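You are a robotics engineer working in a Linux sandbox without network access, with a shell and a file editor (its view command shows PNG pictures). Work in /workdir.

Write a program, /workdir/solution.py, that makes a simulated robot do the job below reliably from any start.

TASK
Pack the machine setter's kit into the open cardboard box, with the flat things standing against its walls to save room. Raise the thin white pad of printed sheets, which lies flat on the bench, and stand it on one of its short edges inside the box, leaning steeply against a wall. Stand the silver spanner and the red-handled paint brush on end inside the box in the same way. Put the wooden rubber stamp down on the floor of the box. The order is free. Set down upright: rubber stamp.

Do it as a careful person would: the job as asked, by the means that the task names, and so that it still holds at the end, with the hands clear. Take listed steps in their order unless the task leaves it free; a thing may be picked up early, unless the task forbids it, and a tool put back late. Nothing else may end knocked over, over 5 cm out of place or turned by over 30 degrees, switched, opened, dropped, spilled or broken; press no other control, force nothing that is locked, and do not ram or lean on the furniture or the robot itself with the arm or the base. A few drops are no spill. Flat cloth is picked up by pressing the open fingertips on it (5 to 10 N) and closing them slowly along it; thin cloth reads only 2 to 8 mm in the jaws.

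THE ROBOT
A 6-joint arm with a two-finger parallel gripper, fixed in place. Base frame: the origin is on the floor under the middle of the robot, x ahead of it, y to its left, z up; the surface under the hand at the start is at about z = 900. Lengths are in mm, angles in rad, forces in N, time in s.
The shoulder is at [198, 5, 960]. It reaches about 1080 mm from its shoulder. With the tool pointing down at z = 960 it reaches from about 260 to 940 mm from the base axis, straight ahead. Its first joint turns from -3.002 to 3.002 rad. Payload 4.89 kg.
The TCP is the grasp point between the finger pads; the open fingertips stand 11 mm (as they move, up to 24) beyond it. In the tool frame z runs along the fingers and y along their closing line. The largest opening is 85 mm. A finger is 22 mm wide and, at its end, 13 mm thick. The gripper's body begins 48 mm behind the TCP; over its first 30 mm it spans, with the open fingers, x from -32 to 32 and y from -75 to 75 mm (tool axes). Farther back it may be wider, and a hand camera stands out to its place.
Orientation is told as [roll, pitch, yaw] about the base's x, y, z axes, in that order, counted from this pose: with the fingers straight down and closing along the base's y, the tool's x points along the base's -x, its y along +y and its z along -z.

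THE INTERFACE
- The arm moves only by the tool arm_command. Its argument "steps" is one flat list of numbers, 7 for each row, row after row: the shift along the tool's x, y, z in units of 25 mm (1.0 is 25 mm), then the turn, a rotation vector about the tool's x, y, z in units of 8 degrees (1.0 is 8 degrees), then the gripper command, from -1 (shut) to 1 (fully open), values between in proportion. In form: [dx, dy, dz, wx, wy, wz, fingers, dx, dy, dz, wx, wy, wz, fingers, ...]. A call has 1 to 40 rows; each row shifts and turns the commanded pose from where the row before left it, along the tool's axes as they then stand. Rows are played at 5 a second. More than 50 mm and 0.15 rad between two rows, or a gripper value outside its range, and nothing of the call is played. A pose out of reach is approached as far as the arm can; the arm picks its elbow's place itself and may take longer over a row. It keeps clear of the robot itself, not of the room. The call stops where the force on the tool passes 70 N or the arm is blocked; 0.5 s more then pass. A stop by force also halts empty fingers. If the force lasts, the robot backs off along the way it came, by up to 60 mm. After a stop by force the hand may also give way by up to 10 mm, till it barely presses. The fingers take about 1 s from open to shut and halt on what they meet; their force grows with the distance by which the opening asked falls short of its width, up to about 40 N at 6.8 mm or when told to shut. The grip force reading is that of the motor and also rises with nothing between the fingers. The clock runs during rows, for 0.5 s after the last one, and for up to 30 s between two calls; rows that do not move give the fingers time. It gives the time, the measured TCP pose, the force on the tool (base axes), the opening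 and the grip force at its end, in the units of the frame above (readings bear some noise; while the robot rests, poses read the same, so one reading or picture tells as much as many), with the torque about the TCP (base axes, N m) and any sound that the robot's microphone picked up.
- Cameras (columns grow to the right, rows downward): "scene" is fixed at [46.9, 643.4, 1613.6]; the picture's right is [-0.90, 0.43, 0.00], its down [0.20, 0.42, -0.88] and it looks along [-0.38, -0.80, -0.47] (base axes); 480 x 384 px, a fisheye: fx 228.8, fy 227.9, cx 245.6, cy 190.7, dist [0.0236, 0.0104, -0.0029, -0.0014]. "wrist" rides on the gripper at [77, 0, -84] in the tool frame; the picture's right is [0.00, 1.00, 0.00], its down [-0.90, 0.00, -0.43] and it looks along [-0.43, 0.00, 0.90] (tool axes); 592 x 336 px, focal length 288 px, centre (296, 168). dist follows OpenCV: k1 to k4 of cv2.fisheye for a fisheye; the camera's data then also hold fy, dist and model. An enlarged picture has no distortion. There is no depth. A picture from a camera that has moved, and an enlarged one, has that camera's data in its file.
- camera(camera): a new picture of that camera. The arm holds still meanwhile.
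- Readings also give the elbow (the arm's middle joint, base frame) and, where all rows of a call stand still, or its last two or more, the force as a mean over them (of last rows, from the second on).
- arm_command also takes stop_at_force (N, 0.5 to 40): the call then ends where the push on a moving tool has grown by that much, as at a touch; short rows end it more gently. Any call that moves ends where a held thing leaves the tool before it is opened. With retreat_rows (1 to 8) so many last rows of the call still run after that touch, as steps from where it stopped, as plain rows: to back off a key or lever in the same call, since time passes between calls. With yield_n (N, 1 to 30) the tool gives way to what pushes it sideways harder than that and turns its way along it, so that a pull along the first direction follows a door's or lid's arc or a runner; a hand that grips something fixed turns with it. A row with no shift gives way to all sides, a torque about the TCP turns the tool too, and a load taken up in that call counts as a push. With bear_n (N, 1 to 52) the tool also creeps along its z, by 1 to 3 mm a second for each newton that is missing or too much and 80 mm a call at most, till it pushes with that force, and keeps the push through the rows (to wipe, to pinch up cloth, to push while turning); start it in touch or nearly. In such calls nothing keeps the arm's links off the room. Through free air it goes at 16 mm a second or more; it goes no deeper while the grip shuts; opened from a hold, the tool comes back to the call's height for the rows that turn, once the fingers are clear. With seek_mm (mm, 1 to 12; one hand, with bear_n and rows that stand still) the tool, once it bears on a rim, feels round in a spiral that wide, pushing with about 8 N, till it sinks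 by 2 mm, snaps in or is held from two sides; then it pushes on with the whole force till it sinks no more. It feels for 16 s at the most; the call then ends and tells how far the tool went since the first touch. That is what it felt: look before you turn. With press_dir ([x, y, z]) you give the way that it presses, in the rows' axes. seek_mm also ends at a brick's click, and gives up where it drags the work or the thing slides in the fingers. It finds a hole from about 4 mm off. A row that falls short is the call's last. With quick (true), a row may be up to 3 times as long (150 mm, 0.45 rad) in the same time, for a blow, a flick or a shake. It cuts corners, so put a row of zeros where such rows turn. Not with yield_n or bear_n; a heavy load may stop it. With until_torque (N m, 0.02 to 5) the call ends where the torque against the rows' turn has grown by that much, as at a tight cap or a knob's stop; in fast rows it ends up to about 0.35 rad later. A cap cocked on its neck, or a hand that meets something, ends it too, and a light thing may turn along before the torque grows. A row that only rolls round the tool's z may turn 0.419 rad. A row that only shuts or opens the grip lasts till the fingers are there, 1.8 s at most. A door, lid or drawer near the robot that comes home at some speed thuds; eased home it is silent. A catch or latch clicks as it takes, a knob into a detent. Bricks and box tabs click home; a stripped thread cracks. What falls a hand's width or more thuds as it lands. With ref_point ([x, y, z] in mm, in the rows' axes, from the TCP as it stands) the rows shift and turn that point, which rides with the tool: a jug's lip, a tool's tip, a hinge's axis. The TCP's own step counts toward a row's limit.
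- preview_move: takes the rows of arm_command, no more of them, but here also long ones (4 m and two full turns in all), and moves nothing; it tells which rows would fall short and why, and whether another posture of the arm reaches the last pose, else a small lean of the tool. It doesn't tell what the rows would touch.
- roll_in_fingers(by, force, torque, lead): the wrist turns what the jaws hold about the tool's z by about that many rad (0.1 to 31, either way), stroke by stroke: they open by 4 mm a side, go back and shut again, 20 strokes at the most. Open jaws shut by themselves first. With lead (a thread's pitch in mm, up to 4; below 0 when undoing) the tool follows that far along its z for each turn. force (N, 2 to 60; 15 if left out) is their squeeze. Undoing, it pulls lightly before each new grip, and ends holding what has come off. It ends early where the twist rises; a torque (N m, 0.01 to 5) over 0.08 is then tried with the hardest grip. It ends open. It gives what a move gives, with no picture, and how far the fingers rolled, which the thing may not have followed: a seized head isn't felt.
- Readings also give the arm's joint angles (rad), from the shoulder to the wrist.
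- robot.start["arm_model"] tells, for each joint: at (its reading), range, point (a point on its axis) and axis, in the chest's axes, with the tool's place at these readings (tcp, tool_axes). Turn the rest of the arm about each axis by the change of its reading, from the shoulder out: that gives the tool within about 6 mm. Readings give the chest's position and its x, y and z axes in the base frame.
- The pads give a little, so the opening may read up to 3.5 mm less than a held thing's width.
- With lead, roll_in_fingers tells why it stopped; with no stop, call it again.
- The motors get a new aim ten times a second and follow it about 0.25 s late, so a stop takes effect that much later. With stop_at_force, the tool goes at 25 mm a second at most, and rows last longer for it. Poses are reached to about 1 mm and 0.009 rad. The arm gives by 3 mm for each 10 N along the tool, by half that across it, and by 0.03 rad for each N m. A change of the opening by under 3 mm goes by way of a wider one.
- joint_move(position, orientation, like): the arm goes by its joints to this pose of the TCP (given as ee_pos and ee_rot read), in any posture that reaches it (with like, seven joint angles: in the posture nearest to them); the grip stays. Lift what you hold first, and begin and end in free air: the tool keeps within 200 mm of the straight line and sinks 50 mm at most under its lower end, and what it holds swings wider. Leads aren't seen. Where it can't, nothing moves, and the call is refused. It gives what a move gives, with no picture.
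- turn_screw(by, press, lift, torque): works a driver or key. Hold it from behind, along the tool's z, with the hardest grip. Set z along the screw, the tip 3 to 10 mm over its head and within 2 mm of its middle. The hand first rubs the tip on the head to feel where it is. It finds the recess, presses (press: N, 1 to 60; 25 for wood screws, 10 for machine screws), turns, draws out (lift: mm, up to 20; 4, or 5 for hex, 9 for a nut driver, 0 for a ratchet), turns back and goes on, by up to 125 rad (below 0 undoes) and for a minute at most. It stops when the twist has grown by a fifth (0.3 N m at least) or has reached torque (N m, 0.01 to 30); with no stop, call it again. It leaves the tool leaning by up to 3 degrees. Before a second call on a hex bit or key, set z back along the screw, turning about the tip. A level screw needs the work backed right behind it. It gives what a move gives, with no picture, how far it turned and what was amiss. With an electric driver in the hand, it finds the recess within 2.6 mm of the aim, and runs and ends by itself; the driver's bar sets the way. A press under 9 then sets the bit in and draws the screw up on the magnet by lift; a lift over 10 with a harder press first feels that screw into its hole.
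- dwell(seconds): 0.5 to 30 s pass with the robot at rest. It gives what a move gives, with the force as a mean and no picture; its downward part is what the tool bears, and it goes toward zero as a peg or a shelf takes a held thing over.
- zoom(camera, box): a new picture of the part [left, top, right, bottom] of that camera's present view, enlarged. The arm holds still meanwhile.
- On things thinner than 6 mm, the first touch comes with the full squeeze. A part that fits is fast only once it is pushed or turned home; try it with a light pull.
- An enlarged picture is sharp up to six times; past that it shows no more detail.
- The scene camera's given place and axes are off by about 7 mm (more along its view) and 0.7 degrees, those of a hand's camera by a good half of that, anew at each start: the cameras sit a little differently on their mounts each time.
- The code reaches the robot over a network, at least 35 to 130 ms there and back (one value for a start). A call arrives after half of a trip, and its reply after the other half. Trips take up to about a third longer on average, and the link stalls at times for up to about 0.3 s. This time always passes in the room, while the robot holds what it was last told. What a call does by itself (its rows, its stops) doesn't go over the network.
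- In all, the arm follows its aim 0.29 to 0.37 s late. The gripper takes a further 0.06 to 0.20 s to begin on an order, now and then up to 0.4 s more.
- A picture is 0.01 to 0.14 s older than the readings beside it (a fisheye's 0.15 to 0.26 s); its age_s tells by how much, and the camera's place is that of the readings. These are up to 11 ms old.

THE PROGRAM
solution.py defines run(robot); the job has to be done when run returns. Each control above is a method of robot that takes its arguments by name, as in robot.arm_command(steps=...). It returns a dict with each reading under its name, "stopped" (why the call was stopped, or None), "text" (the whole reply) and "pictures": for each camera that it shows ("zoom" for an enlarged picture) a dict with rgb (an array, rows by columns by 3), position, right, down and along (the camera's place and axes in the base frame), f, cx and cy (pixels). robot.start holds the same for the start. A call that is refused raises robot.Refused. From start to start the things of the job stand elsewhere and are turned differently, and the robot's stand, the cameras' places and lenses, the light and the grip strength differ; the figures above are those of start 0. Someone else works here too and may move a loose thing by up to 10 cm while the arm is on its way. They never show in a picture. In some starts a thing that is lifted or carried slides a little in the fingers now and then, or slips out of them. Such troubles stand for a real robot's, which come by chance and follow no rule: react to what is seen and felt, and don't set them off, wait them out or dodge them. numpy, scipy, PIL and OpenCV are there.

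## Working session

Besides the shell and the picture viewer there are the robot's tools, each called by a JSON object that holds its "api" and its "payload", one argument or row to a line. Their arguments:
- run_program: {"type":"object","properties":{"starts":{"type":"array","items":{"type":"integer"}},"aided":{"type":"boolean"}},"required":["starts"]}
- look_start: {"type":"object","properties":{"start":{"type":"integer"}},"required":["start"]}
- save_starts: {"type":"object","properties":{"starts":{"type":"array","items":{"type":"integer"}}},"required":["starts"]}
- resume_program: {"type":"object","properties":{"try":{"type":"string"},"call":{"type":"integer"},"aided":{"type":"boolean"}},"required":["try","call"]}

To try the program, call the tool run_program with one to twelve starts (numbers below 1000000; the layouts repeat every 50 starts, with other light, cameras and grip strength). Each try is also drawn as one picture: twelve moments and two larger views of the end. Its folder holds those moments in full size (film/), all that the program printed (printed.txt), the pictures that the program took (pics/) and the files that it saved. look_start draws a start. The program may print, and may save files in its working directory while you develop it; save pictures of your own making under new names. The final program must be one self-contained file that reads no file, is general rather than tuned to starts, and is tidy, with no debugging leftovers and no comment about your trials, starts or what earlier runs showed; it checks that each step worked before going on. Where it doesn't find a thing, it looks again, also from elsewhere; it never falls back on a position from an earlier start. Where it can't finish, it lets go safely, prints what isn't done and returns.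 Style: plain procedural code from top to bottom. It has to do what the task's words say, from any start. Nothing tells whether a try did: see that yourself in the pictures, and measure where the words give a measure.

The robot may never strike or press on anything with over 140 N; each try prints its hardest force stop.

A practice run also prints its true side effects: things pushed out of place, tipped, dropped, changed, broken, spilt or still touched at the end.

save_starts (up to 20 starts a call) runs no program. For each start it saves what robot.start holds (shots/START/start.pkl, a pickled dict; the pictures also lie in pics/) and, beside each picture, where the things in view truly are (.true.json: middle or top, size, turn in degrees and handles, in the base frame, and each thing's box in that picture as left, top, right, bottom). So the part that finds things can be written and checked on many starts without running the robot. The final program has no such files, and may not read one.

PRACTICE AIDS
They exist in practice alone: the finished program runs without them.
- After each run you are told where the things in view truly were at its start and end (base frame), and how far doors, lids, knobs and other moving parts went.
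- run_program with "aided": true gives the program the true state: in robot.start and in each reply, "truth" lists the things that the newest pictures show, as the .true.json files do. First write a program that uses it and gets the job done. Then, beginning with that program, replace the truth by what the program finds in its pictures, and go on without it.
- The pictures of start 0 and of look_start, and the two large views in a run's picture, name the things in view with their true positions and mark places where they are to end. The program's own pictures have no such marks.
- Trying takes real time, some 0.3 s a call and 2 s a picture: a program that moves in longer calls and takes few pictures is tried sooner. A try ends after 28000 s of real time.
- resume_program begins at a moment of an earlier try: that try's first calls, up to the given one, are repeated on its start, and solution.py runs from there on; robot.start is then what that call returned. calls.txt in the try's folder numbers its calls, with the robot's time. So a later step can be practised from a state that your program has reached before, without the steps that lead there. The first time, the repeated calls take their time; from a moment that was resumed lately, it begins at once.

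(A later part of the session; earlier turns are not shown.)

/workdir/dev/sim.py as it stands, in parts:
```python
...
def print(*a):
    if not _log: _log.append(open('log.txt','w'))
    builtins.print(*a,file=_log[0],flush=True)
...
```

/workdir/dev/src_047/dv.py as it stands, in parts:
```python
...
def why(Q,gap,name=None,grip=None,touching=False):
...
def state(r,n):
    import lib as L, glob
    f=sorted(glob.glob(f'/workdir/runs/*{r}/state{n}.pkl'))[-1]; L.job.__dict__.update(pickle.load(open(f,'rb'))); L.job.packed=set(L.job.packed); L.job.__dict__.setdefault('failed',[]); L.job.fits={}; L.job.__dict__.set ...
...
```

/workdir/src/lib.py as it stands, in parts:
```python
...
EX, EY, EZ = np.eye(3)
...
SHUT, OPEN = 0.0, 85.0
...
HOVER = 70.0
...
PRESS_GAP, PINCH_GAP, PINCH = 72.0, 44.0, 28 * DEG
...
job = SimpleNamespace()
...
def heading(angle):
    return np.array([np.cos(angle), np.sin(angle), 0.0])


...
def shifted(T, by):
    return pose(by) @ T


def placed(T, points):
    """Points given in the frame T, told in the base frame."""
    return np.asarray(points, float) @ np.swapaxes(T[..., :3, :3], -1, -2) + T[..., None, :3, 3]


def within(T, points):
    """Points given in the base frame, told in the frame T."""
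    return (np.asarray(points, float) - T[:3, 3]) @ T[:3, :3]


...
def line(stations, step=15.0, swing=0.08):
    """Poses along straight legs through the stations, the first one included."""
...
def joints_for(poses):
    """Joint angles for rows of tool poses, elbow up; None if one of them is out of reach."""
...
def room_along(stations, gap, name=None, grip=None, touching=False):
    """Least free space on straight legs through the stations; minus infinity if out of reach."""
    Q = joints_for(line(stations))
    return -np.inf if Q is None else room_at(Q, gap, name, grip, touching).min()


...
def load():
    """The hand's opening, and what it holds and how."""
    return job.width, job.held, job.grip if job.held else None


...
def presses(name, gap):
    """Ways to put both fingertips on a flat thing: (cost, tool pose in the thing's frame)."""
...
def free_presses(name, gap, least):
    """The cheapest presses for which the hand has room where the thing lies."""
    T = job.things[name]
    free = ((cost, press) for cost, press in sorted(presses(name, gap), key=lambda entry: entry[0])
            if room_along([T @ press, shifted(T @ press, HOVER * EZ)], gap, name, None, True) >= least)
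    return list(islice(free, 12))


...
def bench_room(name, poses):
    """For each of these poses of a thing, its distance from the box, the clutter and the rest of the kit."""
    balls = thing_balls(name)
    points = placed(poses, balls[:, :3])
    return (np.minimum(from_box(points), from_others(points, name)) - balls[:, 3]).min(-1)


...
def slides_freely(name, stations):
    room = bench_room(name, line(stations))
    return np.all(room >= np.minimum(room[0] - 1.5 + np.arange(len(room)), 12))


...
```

View /workdir/tmp.png

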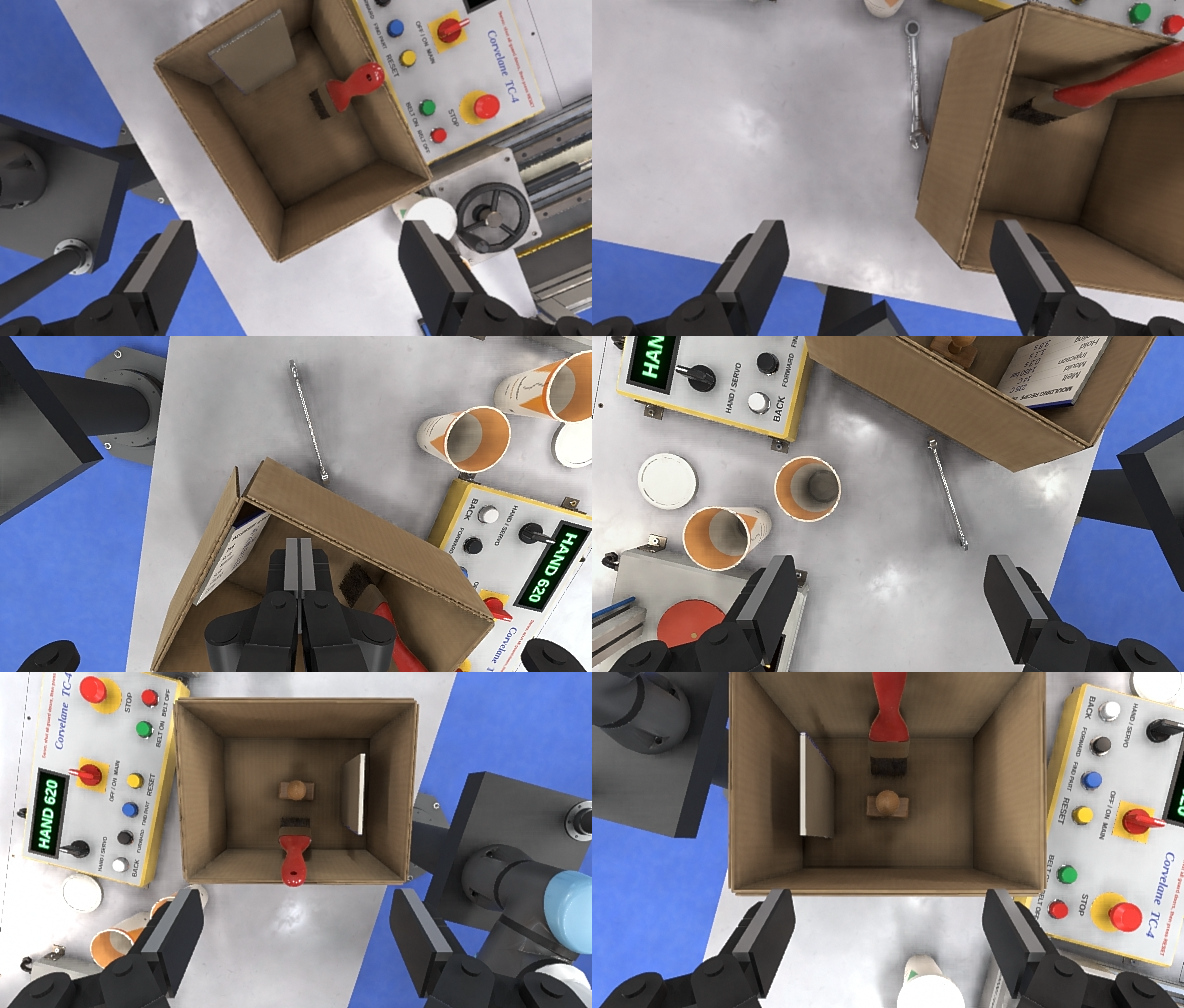

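```bash
cd /workdir/src; cat > t49.py <<'E'
from dv import *
from lib import *
state(sys.argv[1],sys.argv[2]); name=sys.argv[3]; T=job.things[name]
print('thing in box frame',within(job.box,placed(T,[[-87,0,0],[0,0,0],[87,0,0]])).round(),'bench',within(job.bench,T[:3,3]).round(),'box in bench',within(job.bench,job.box[:3,3]).round())
for least in (10,4,-3):
    print(least,len(free_presses(name,SHUT,least)),len(free_presses(name,PRESS_GAP,least)))
res=[]
for cost,p in presses(name,SHUT):
    st=[T@p,shifted(T@p,HOVER*EZ)]; res.append((room_along(st,SHUT,name,None,True),cost,p))
res.sort(key=lambda r:-r[0])
for r,c,p in res[:6]: print(round(r),c,p[:3,3].round(),p[:3,2].round(2),why(joints_for(line([T@p,shifted(T@p,HOVER*EZ)])),SHUT,name,None,True))
print('bench room',bench_room(name,T[None]))
goals = np.array([shifted(T, far * heading(k * np.pi / 8)) for far in (30, 60, 100, 150) for k in range(16)])
print(bench_room(name,goals).round().reshape(4,16)); print(np.array([slides_freely(name,[T,g]) for g in goals]).reshape(4,16)*1)
E
python t49.py 049_start346 270 spanner; cat c_find.py
```

```text
thing in box frame [[-195.  137.    4.]
 [-170.   54.    4.]
 [-145.  -29.    4.]] bench [327.  45.   4.] box in bench [ 284. -129.    0.]
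10 0 0
4 0 0
-3 3 0
-2 25.375 [55. -8. 26.] [ 0.    0.67 -0.74] box -2 row 0/6 link24 at [122.  49. 182.] total -2
-2 10.5 [-0. -8. 26.] [ 0.    0.67 -0.74] box -2 row 0/6 link24 at [178.  66. 184.] total -2
-2 18.5 [-0. -8. 26.] [ 0.    0.67 -0.74] box -2 row 0/6 link24 at [178.  66. 184.] total -2
-3 17.375 [55. -8. 26.] [ 0.    0.67 -0.74] box -3 row 0/6 [ 82.   0. -97.  22.] at [271.  37. 158.] total -3
-7 14.25 [24. -6. 26.] [ 0.47  0.47 -0.74] box -7 row 1/6 [  0. -63. -44.  13.] at [371.  42.  77.] total -7
-7 22.25 [24. -6. 26.] [ 0.47  0.47 -0.74] box -7 row 1/6 [  0.  63. -44.  13.] at [371.  42.  77.] total -7
bench room [-16.13416477]
[[ -4.  -4.  -3.  -3.   0.  -9. -18. -17. -18. -18. -17. -18. -17. -18.
  -14. -13.]
 [ -3.  -3.  -4.  -0.  17.   4. -18. -18. -18. -18. -18. -17. -13. -17.
  -16.  -4.]
 [-24.  -4.  10.  18.  34.  22. -15. -18.  -6.   0. -18. -17. -13. -18.
  -26. -19.]
 [-59. -11.  27.  51.  -3.  20.   5. -18. -16.   3. -15. -18. -32. -64.
  -76. -64.]]
[[1 1 1 1 1 1 0 0 0 0 0 0 0 0 1 0]
 [1 1 1 1 1 1 0 0 0 0 0 0 0 0 0 0]
 [0 1 1 1 1 1 0 0 0 0 0 0 0 0 0 0]
 [0 0 1 1 1 1 0 0 0 0 0 0 0 0 0 0]]


# ---------------------------------------------------------------- finding things

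def ramp(value, low, high):
    return np.clip((value - low) / (high - low), 0, 1)


def warmth(colour):
    """How much each pixel has the hue of wood or cardboard."""
    red, green, blue = np.moveaxis(colour, -1, 0)
    return ramp(red - blue, 0.17, 0.31) * ramp(red - blue, 0.85, 0.72) * ramp(red - green, 0.48, 0.38)


def traits_of(colour, level):
    """Maps of the TRAITS, and two of edge direction, for a picture laid out in cells."""
    red, green, blue = np.moveaxis(colour, -1, 0)
    grey = colour.mean(2)
    dx, dy = (cv2.Sobel(grey, cv2.CV_32F, *order, scale=1 / 8) for order in ((1, 0), (0, 1)))
    power = blur(dx * dx + dy * dy, 1.0)
    tint = blur(blue - (red + green) / 2, 0.8)
    return np.array([
        np.ones_like(grey),
        ramp(red - green, 0.45, 0.75),
        warmth(colour),
        ramp(cv2.morphologyEx(blur(grey, 1.0), cv2.MORPH_TOPHAT, np.ones((21, 21))), 0.1, 0.6),
        power / (power + 0.025 ** 2),
        ramp(level - grey, 0.7, 1.1),
        ramp(np.abs(red - blue), 0.25, 0.45),
        ramp(cv2.morphologyEx(tint, cv2.MORPH_TOPHAT, np.ones((9, 9))), 0.03, 0.2),
        ramp(blur(cv2.morphologyEx(grey, cv2.MORPH_BLACKHAT, np.ones((7, 7))), 1.5), 0.015, 0.08),
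        ramp(cv2.morphologyEx(blur(grey, 1.0), cv2.MORPH_BLACKHAT, np.ones((21, 21))), 0.05, 0.5),
        blur(dx * dx - dy * dy, 1.0) / (power + 0.025 ** 2),
        blur(2 * dx * dy, 1.0) / (power + 0.025 ** 2)])


def trait_maps(views, plane, half, masks):
    """The traits on a patch of a plane, blended over the views; the last 12 are edges by direction."""
    x, y = np.meshgrid(*(np.arange(-reach, reach + CELL, CELL, np.float32) for reach in half))
    points = placed(plane, np.dstack([x, y, 0 * x]))
    sums = np.zeros((len(TRAITS) + 2,) + x.shape, np.float32)
    for view, mask in zip(views, masks):
        spots = pixels(view, points).astype(np.float32)
        seen = cv2.erode(sample(mask, spots), np.ones((5, 5))) > 0
        if seen.any():
            rows, columns = np.nonzero(seen)
            part = np.s_[max(rows.min() - 8, 0):rows.max() + 8, max(columns.min() - 8, 0):columns.max() + 8]
            far = np.linalg.norm(points[part] - view.pose[:3, 3], axis=-1)
            colour = blur(log_colour(view), max(0.5, 0.4 * CELL * view.lens[0, 0] / far[seen[part]].min()))
            laid_out = cv2.remap(colour, spots[part], None, cv2.INTER_LINEAR, borderMode=cv2.BORDER_REPLICATE)
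            traits = traits_of(laid_out, np.percentile(colour[view.free > 0].mean(1), 80))
            sums[:, part[0], part[1]] += traits * (seen[part] * (1000 / far) ** 4).astype(np.float32)
    maps = sums / np.maximum(sums[0], 1e-6)
    edges = [maps[-2] * np.cos(angle) + maps[-1] * np.sin(angle) for angle in np.arange(12) * np.pi / 6]
    return np.concatenate([maps[:-2], edges]).astype(np.float32)


def outline(name, grown=0.0, count=48):
    """Points (x, y, direction of the normal) round a thing as seen from above."""
    if name in ("spanner", "brush"):
        x = np.linspace(-0.5, 0.5, 60) * SIZE[name][0]
        side = np.column_stack([x, half_width(name, x)])
        corners = np.vstack([side * [1, -1], side[::-1]])
    else:
        half = RIM_HALF if name == "box" else np.array(SIZE[name][:2]) / 2
        corners = np.array([(-1, -1), (1, -1), (1, 1), (-1, 1)]) * half
    corners = np.vstack([corners, corners[0]])
    legs = np.diff(corners, axis=0)
    way = np.concatenate([[0], np.cumsum(np.linalg.norm(legs, axis=1))])
    stops = (np.arange(count) + 0.5) * way[-1] / count
    leg = unit(legs[np.searchsorted(way, stops) - 1])
    normal = np.column_stack([leg[:, 1], -leg[:, 0]])
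    points = np.column_stack([np.interp(stops, way, values) for values in corners.T]) + grown * normal
    return np.column_stack([points, np.arctan2(normal[:, 1], normal[:, 0])])


def probe_rows(cues):
    """One row for each spot of each cue (trait, weight, spots, ...); the spots share their cue's weight."""
    return np.array([(*spot, (*TRAITS, "edge").index(trait), weight / len(spots), *more)
                     for trait, weight, spots, *more in cues for spot in spots])


def looks_of(name):
    """What a thing looks like from above: rows of x, y, direction, trait and weight."""
    def patch(xs, ys):
        return block(xs, ys, [0])

    rim = outline(name.split()[0])
    if name == "pad back":
        card = patch(range(-60, 61, 20), range(-40, 41, 20))
        cues = [("edge", 0.55, rim), ("warm", 0.35, card), ("warm", -0.5, outline("pad", 7)), ("busy", -0.6, card)]
    elif name == "box":
        cues = [("warm", 0.7, outline(name, -3)), ("warm", -0.7, outline(name, 3)), ("warm", 0.3, outline(name, -15)),
                ("warm", -0.3, outline(name, 15))]
    elif name == "spanner":
        body = patch(range(-60, 61, 10), [0])
        ends = patch([-106, -99, 101, 108], [-5, 0, 5])
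        cues = [("edge", 0.5, rim), ("shade", 0.2, body), ("shade", 0.2, patch([-78, -75], [-1.5, 1.5])),
                ("busy", 0.1, patch([64, 72, 80], [-11, 11])), ("busy", -0.5, outline(name, 13)), ("shade", -0.4, ends),
                ("vivid", -0.5, body), ("dark", -0.2, body)]
    elif name == "brush":
        cues = [("edge", 0.3, rim), ("red", 0.4, outline(name, -6)[rim[:, 0] < 9]), ("red", -0.3, outline(name, 6)),
                ("dark", 0.3, patch([59, 82, 104], [-19, 0, 19])), ("dark", -0.3, outline(name, 6)),
                ("red", -0.1, patch([21, 46], [-15, 0, 15])), ("dark", -0.1, patch([21, 46], [-15, 0, 15]))]
    else:
        text = np.vstack([patch([-58, -46, 14, 26], range(-40, 21, 12)), patch(range(-60, 61, 12), [36])])
        blank = np.vstack([patch([-12, -2, 62], range(-40, 21, 12)), patch([48], [-40, -28, 8, 20])])
        cues = [("edge", 0.45, rim), ("spine", 0.2, patch(range(-66, 67, 12), [51])), ("ink", 0.35, text),
                ("ink", -0.35, blank), ("vivid", -0.5, text), ("dark", -0.5, text)]
    return probe_rows(cues)


def probes_at(looks, yaw):
    """Cell offsets and map numbers of a thing's probes when it is turned by yaw."""
    direction = np.round((looks[:, 2] + yaw) * 12 / np.pi) % 12
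    layers = looks[:, 3] + np.where(looks[:, 3] == len(TRAITS), direction, 0)
    return looks[:, :2] @ turn(EZ, yaw)[:2, :2].T / CELL, layers.astype(int)


def match(looks, views, masks, plane, half, bonus=0.0):
    """A few (likeness, pose), best first, of a thing with these looks in the plane, within `half` of its origin.

    A pose close to the plane's own frame is preferred by the bonus.
    """
    border = int(np.linalg.norm(looks[:, :2], axis=1).max() / (2 * CELL)) + 2
    half = (np.ceil(np.array(half) / (2 * CELL)) + border) * 2 * CELL
    maps = trait_maps(views, plane, half, masks)
    coarse = np.array([cv2.pyrDown(layer) for layer in maps])
    height, width = np.array(coarse.shape[1:]) - 2 * border
    best, best_yaw = np.full((height, width), -1, np.float32), np.zeros((height, width))
    for yaw in np.arange(0, 360, 4) * DEG:
        offsets, layers = probes_at(looks, yaw)
        score = np.zeros_like(best)
        for (u, v), layer, weight in zip(np.round(offsets / 2).astype(int) + border, layers, looks[:, 4]):
            cv2.scaleAdd(coarse[layer, v:v + height, u:u + width], weight, score, score)
        best_yaw[score > best] = yaw
        best = np.maximum(best, score)
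    seeds = [np.zeros(3)]
    for _ in range(3):
        v, u = np.unravel_index(best.argmax(), best.shape)
        seeds += [np.array([*((np.array([u, v]) + border) * 2 * CELL - half), 60 * (best_yaw[v, u] - flip)])
                  for flip in (0, np.pi)]
        cv2.circle(best, (int(u), int(v)), 8, -1, -1)

    def probe(x, layers):
        spots = probes_at(looks, x[2] / 60)[0] + (x[:2] + half) / CELL
        return ndimage.map_coordinates(maps, [layers, spots[:, 1], spots[:, 0]], order=1)

    found = []
    for seed in seeds:
        layers = probes_at(looks, seed[2] / 60)[1]
        fit = climb(lambda x: probe(x, layers) @ looks[:, 4], seed, 2.0)
        likeness = probe(fit, layers) @ looks[:, 4] / max(probe(fit, 0 * layers) @ np.maximum(looks[:, 4], 0), 0.6)
        close = np.hypot(*fit[:2]) < 12 and abs(wrap(fit[2] / 60)) < 0.15
        found.append((likeness + bonus * close, likeness, plane @ flat_pose(*fit[:2], 0, fit[2] / 60)))
    return [entry[1:] for entry in sorted(found, key=lambda entry: -entry[0])]


def likeliest(found):
    return max(found, key=lambda entry: entry[0], default=(0.0, None))


def climb(worth, start, step):
    """The nearest summit of a function."""
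    simplex = start + np.vstack([0 * start, step * np.eye(len(start))])
    options = dict(initial_simplex=simplex, xatol=0.05, fatol=1e-4)
    return minimize(lambda x: -worth(x), start, method="Nelder-Mead", options=options).x


STAMP_RESTS = [pose(39 * EZ), pose(16.5 * EZ, turn(EX, 89 * DEG)), pose(22 * EZ, turn(EY, 108 * DEG))]


def stamp_shape(view, T):
    """Mask of the pixels that the stamp would fill."""
    ring = np.array([heading(angle) for angle in np.arange(8) * np.pi / 4])
    knob = [ring * KNOB_RADIUS * np.cos(lift) + (KNOB_Z + KNOB_RADIUS * np.sin(lift)) * EZ
            for lift in np.array([-0.6, 0, 0.6, 1.2])]
    shape = np.zeros(view.free.shape, np.uint8)
    neck = [7 * ring - 17 * EZ, 10 * ring + 10 * EZ]
    for part in (block((-31, 31), (-16, 16), (-36, -17)), np.vstack(neck), np.vstack(knob)):
        blot(shape, view, placed(T, part), 1)
    return shape


def stamp_likeness(cuts, T):
    """How much more wood the views show within the stamp's outline, but for its label, than just round it."""
    sums = np.zeros(4)
    for cut in cuts:
        shape = stamp_shape(cut, T)
        ring = cv2.dilate(shape, np.ones((7, 7))) - shape
        side = 16 * np.sign(within(T, cut.pose[:3, 3])[1])
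        blot(shape, cut, placed(T, block((-26, 26), [side], (-37, -22))), 0)
        sums += [np.vdot(area, values) for area in (shape, ring) for values in (cut.wood, cut.free)]
    return sums[0] / max(sums[1], 300 * len(cuts)) - sums[2] / max(sums[3], 1)


def cut_out(view, wood, mask, point):
    """The surroundings of a point in a view, at a fixed scale."""
    scale = np.linalg.norm(point - view.pose[:3, 3]) / view.lens[0, 0] / CELL
    warp = np.diag([scale, scale, 1])
    warp[:2, 2] = 55 - scale * pixels(view, point)
    wood, free = (cv2.warpAffine(np.float32(image), warp[:2], (110, 110)) for image in (wood * mask, mask))
    return SimpleNamespace(pose=view.pose, lens=warp @ view.lens, wood=wood, free=free)


def match_stamp(views, masks, allowed):
    """The likeliest (likeness, pose) of the stamp on the bench, at a place that is allowed."""
    woods = [warmth(blur(log_colour(view), 0.7)) for view in views]
    seeds = []
    for view, mask, wood in zip(views, masks, woods):
        blobs = cv2.morphologyEx(np.uint8(wood > 0.5) * mask, cv2.MORPH_OPEN, np.ones((3, 3)))
        _, _, stats, middles = cv2.connectedComponentsWithStats(blobs)
        for area, point in zip(stats[1:, 4], at_height(view, middles[1:], BENCH_Z + 30)):
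            area *= (within(view.pose, point)[2] / view.lens[0, 0]) ** 2
            if 900 < area < 7000 and allowed(point) and all(np.linalg.norm(point - seed) > 15 for seed in seeds):
                seeds.append(point)
    found = []
    for seed in seeds:
        order = np.argsort([np.linalg.norm(view.pose[:3, 3] - seed) for view in views])
        cuts = [cut_out(views[k], woods[k], masks[k], seed) for k in order]
        cuts = [cut for cut in cuts if cut.free[40:70, 40:70].mean() > 0.4][:4]
        rests = STAMP_RESTS + [shifted(STAMP_RESTS[1], 15 * EY)]
        trials = [(stamp_likeness(cuts, flat_pose(*seed[:2], BENCH_Z, yaw) @ rest), yaw, rest)
                  for rest, yaw in product(rests, np.arange(12) * np.pi / 6)]
        for likeness, yaw, rest in sorted(trials, key=lambda trial: -trial[0])[:4]:
            if likeness > 0.25:
                def stand(x):
                    return flat_pose(x[0], x[1], BENCH_Z, x[2] / 25) @ rest
                T = stand(climb(lambda x: stamp_likeness(cuts, stand(x)), np.array([*seed[:2], 25 * yaw]), 5.0))
                found.append((stamp_likeness(cuts, T), T))
    return likeliest(found)


def beside_box(view):
    """Mask of the pixels that neither the hand nor the box hides."""
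    across = np.linspace(-1, 1, 9)
    walls = block(*np.outer(RIM_HALF + 3, across), np.linspace(0, RIM_Z - BENCH_Z, 6))
    flaps = block(*np.outer(BOX_HALF + BOX_SKIRT, across), [95])
    mask = view.free.copy()
    blot(mask, view, placed(job.box, np.vstack([walls, flaps])), 0)
    return mask


def beside_held(view):
    """Mask of the pixels that neither the hand nor what it holds hides."""
    mask = view.free.copy()
    if job.held:
        corners = block(*np.outer(np.array(SIZE[job.held]) / 2 + 6, (-1, 1)))
        blot(mask, view, placed(view.tool @ job.grip, corners), 0)
    return mask
```

```bash
cd /workdir/src; python - <<'E'
import pickle,numpy as np
rows=pickle.load(open('/tmp/drops.pkl','rb'))
for n in ('spanner','brush','pad'):
    print(n)
    print('; '.join(f"{r[1][9:]} t{r[6]:.0f} h{r[2][2]:.0f} {'B' if r[7] else ''}{'' if r[4] is None else 'z%d/%s'%(r[4][2],r[5])}" for r in sorted(rows,key=lambda r:r[6]) if r[0]==n))
E
```

```text
spanner
221 t2 h40 z4/1; 160 t3 h52 ; 171 t3 h92 z4/1; 349 t3 h93 z4/179; 166 t4 h93 z4/1; 219 t4 h93 z4/179; 351 t4 h94 z4/1; 168 t4 h94 z4/1; 267 t4 h94 z4/1; 221 t6 h130 z4/1; 141 t8 h130 z4/1; 229 t9 h131 z4/1; 221 t9 h130 z4/1; 351 t9 h87 z4/1; 210 t10 h131 z4/1; 219 t10 h86 z4/179; 219 t11 h327 z4/1; 349 t11 h93 z4/1; 215 t12 h133 z4/1; 346 t12 h186 z4/1; 219 t12 h77 z4/1; 162 t12 h146 z4/1; 349 t13 h159 z4/179; 167 t13 h107 z4/1; 219 t13 h322 z4/179; 219 t13 h367 z4/179; 267 t13 h274 z4/1; 276 t13 h224 z4/1; 168 t14 h143 z4/1; 227 t14 h80 z4/1; 219 t14 h301 z4/1; 171 t14 h132 z4/1; 221 t14 h219 z4/1; 219 t15 h380 z4/1; 353 t16 h352 z12/90; 135 t17 h365 z-756/179; 172 t18 h379 z4/179; 215 t18 h334 z4/1; 346 t18 h362 z4/1; 141 t19 h363 z4/179; 162 t20 h141 z4/1; 219 t23 h235 Bz10/179; 350 t30 h96 z4/179; 166 t31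 h231 Bz77/96; 267 t38 h157 Bz79/83
brush
134 t2 h41 ; 346 t2 h42 ; 172 t2 h41 Bz115/79; 138 t2 h41 z8/0; 134 t2 h41 ; 166 t2 h45 ; 160 t3 h48 z8/0; 215 t3 h94 Bz116/83; 219 t4 h92 z8/0; 168 t4 h92 z8/0; 224 t4 h91 z8/0; 138 t4 h93 z8/0; 224 t4 h85 z8/0; 162 t7 h128 z8/0; 159 t7 h99 z8/0; 267 t8 h94 ; 219 t10 h162 z8/2; 350 t12 h348 z8/0; 221 t12 h340 z8/0; 269 t12 h142 z8/0; 220 t13 h128 z8/0; 160 t17 h413 z11/3; 157 t18 h420 Bz106/64; 221 t19 h403 z8/0; 167 t20 h213 z8/0; 215 t21 h353 Bz116/83; 160 t22 h412 Bz14/179; 220 t23 h421 Bz97/54; 172 t39 h235 Bz115/79
pad
346 t3 h118 z3/0; 353 t16 h217 z3/0; 229 t16 h150 z3/0; 267 t16 h379 Bz78/106; 353 t16 h271 z3/0; 353 t18 h372 z3/0; 137 t18 h374 z3/180; 171 t18 h376 z3/0; 168 t19 h231 z3/0; 159 t21 h275 z3/0; 350 t22 h210 Bz3/0; 153 t22 h368 z3/180; 353 t22 h372 z3/180; 141 t22 h134 z3/0; 159 t24 h143 z3/0; 157 t25 h209 z3/0; 157 t26 h324 Bz78/105; 351 t27 h195 Bz47/31; 157 t28 h363 z3/180; 160 t30 h267 Bz78/106; 352 t31 h210 Bz80/90; 173 t36 h216 Bz78/106
```

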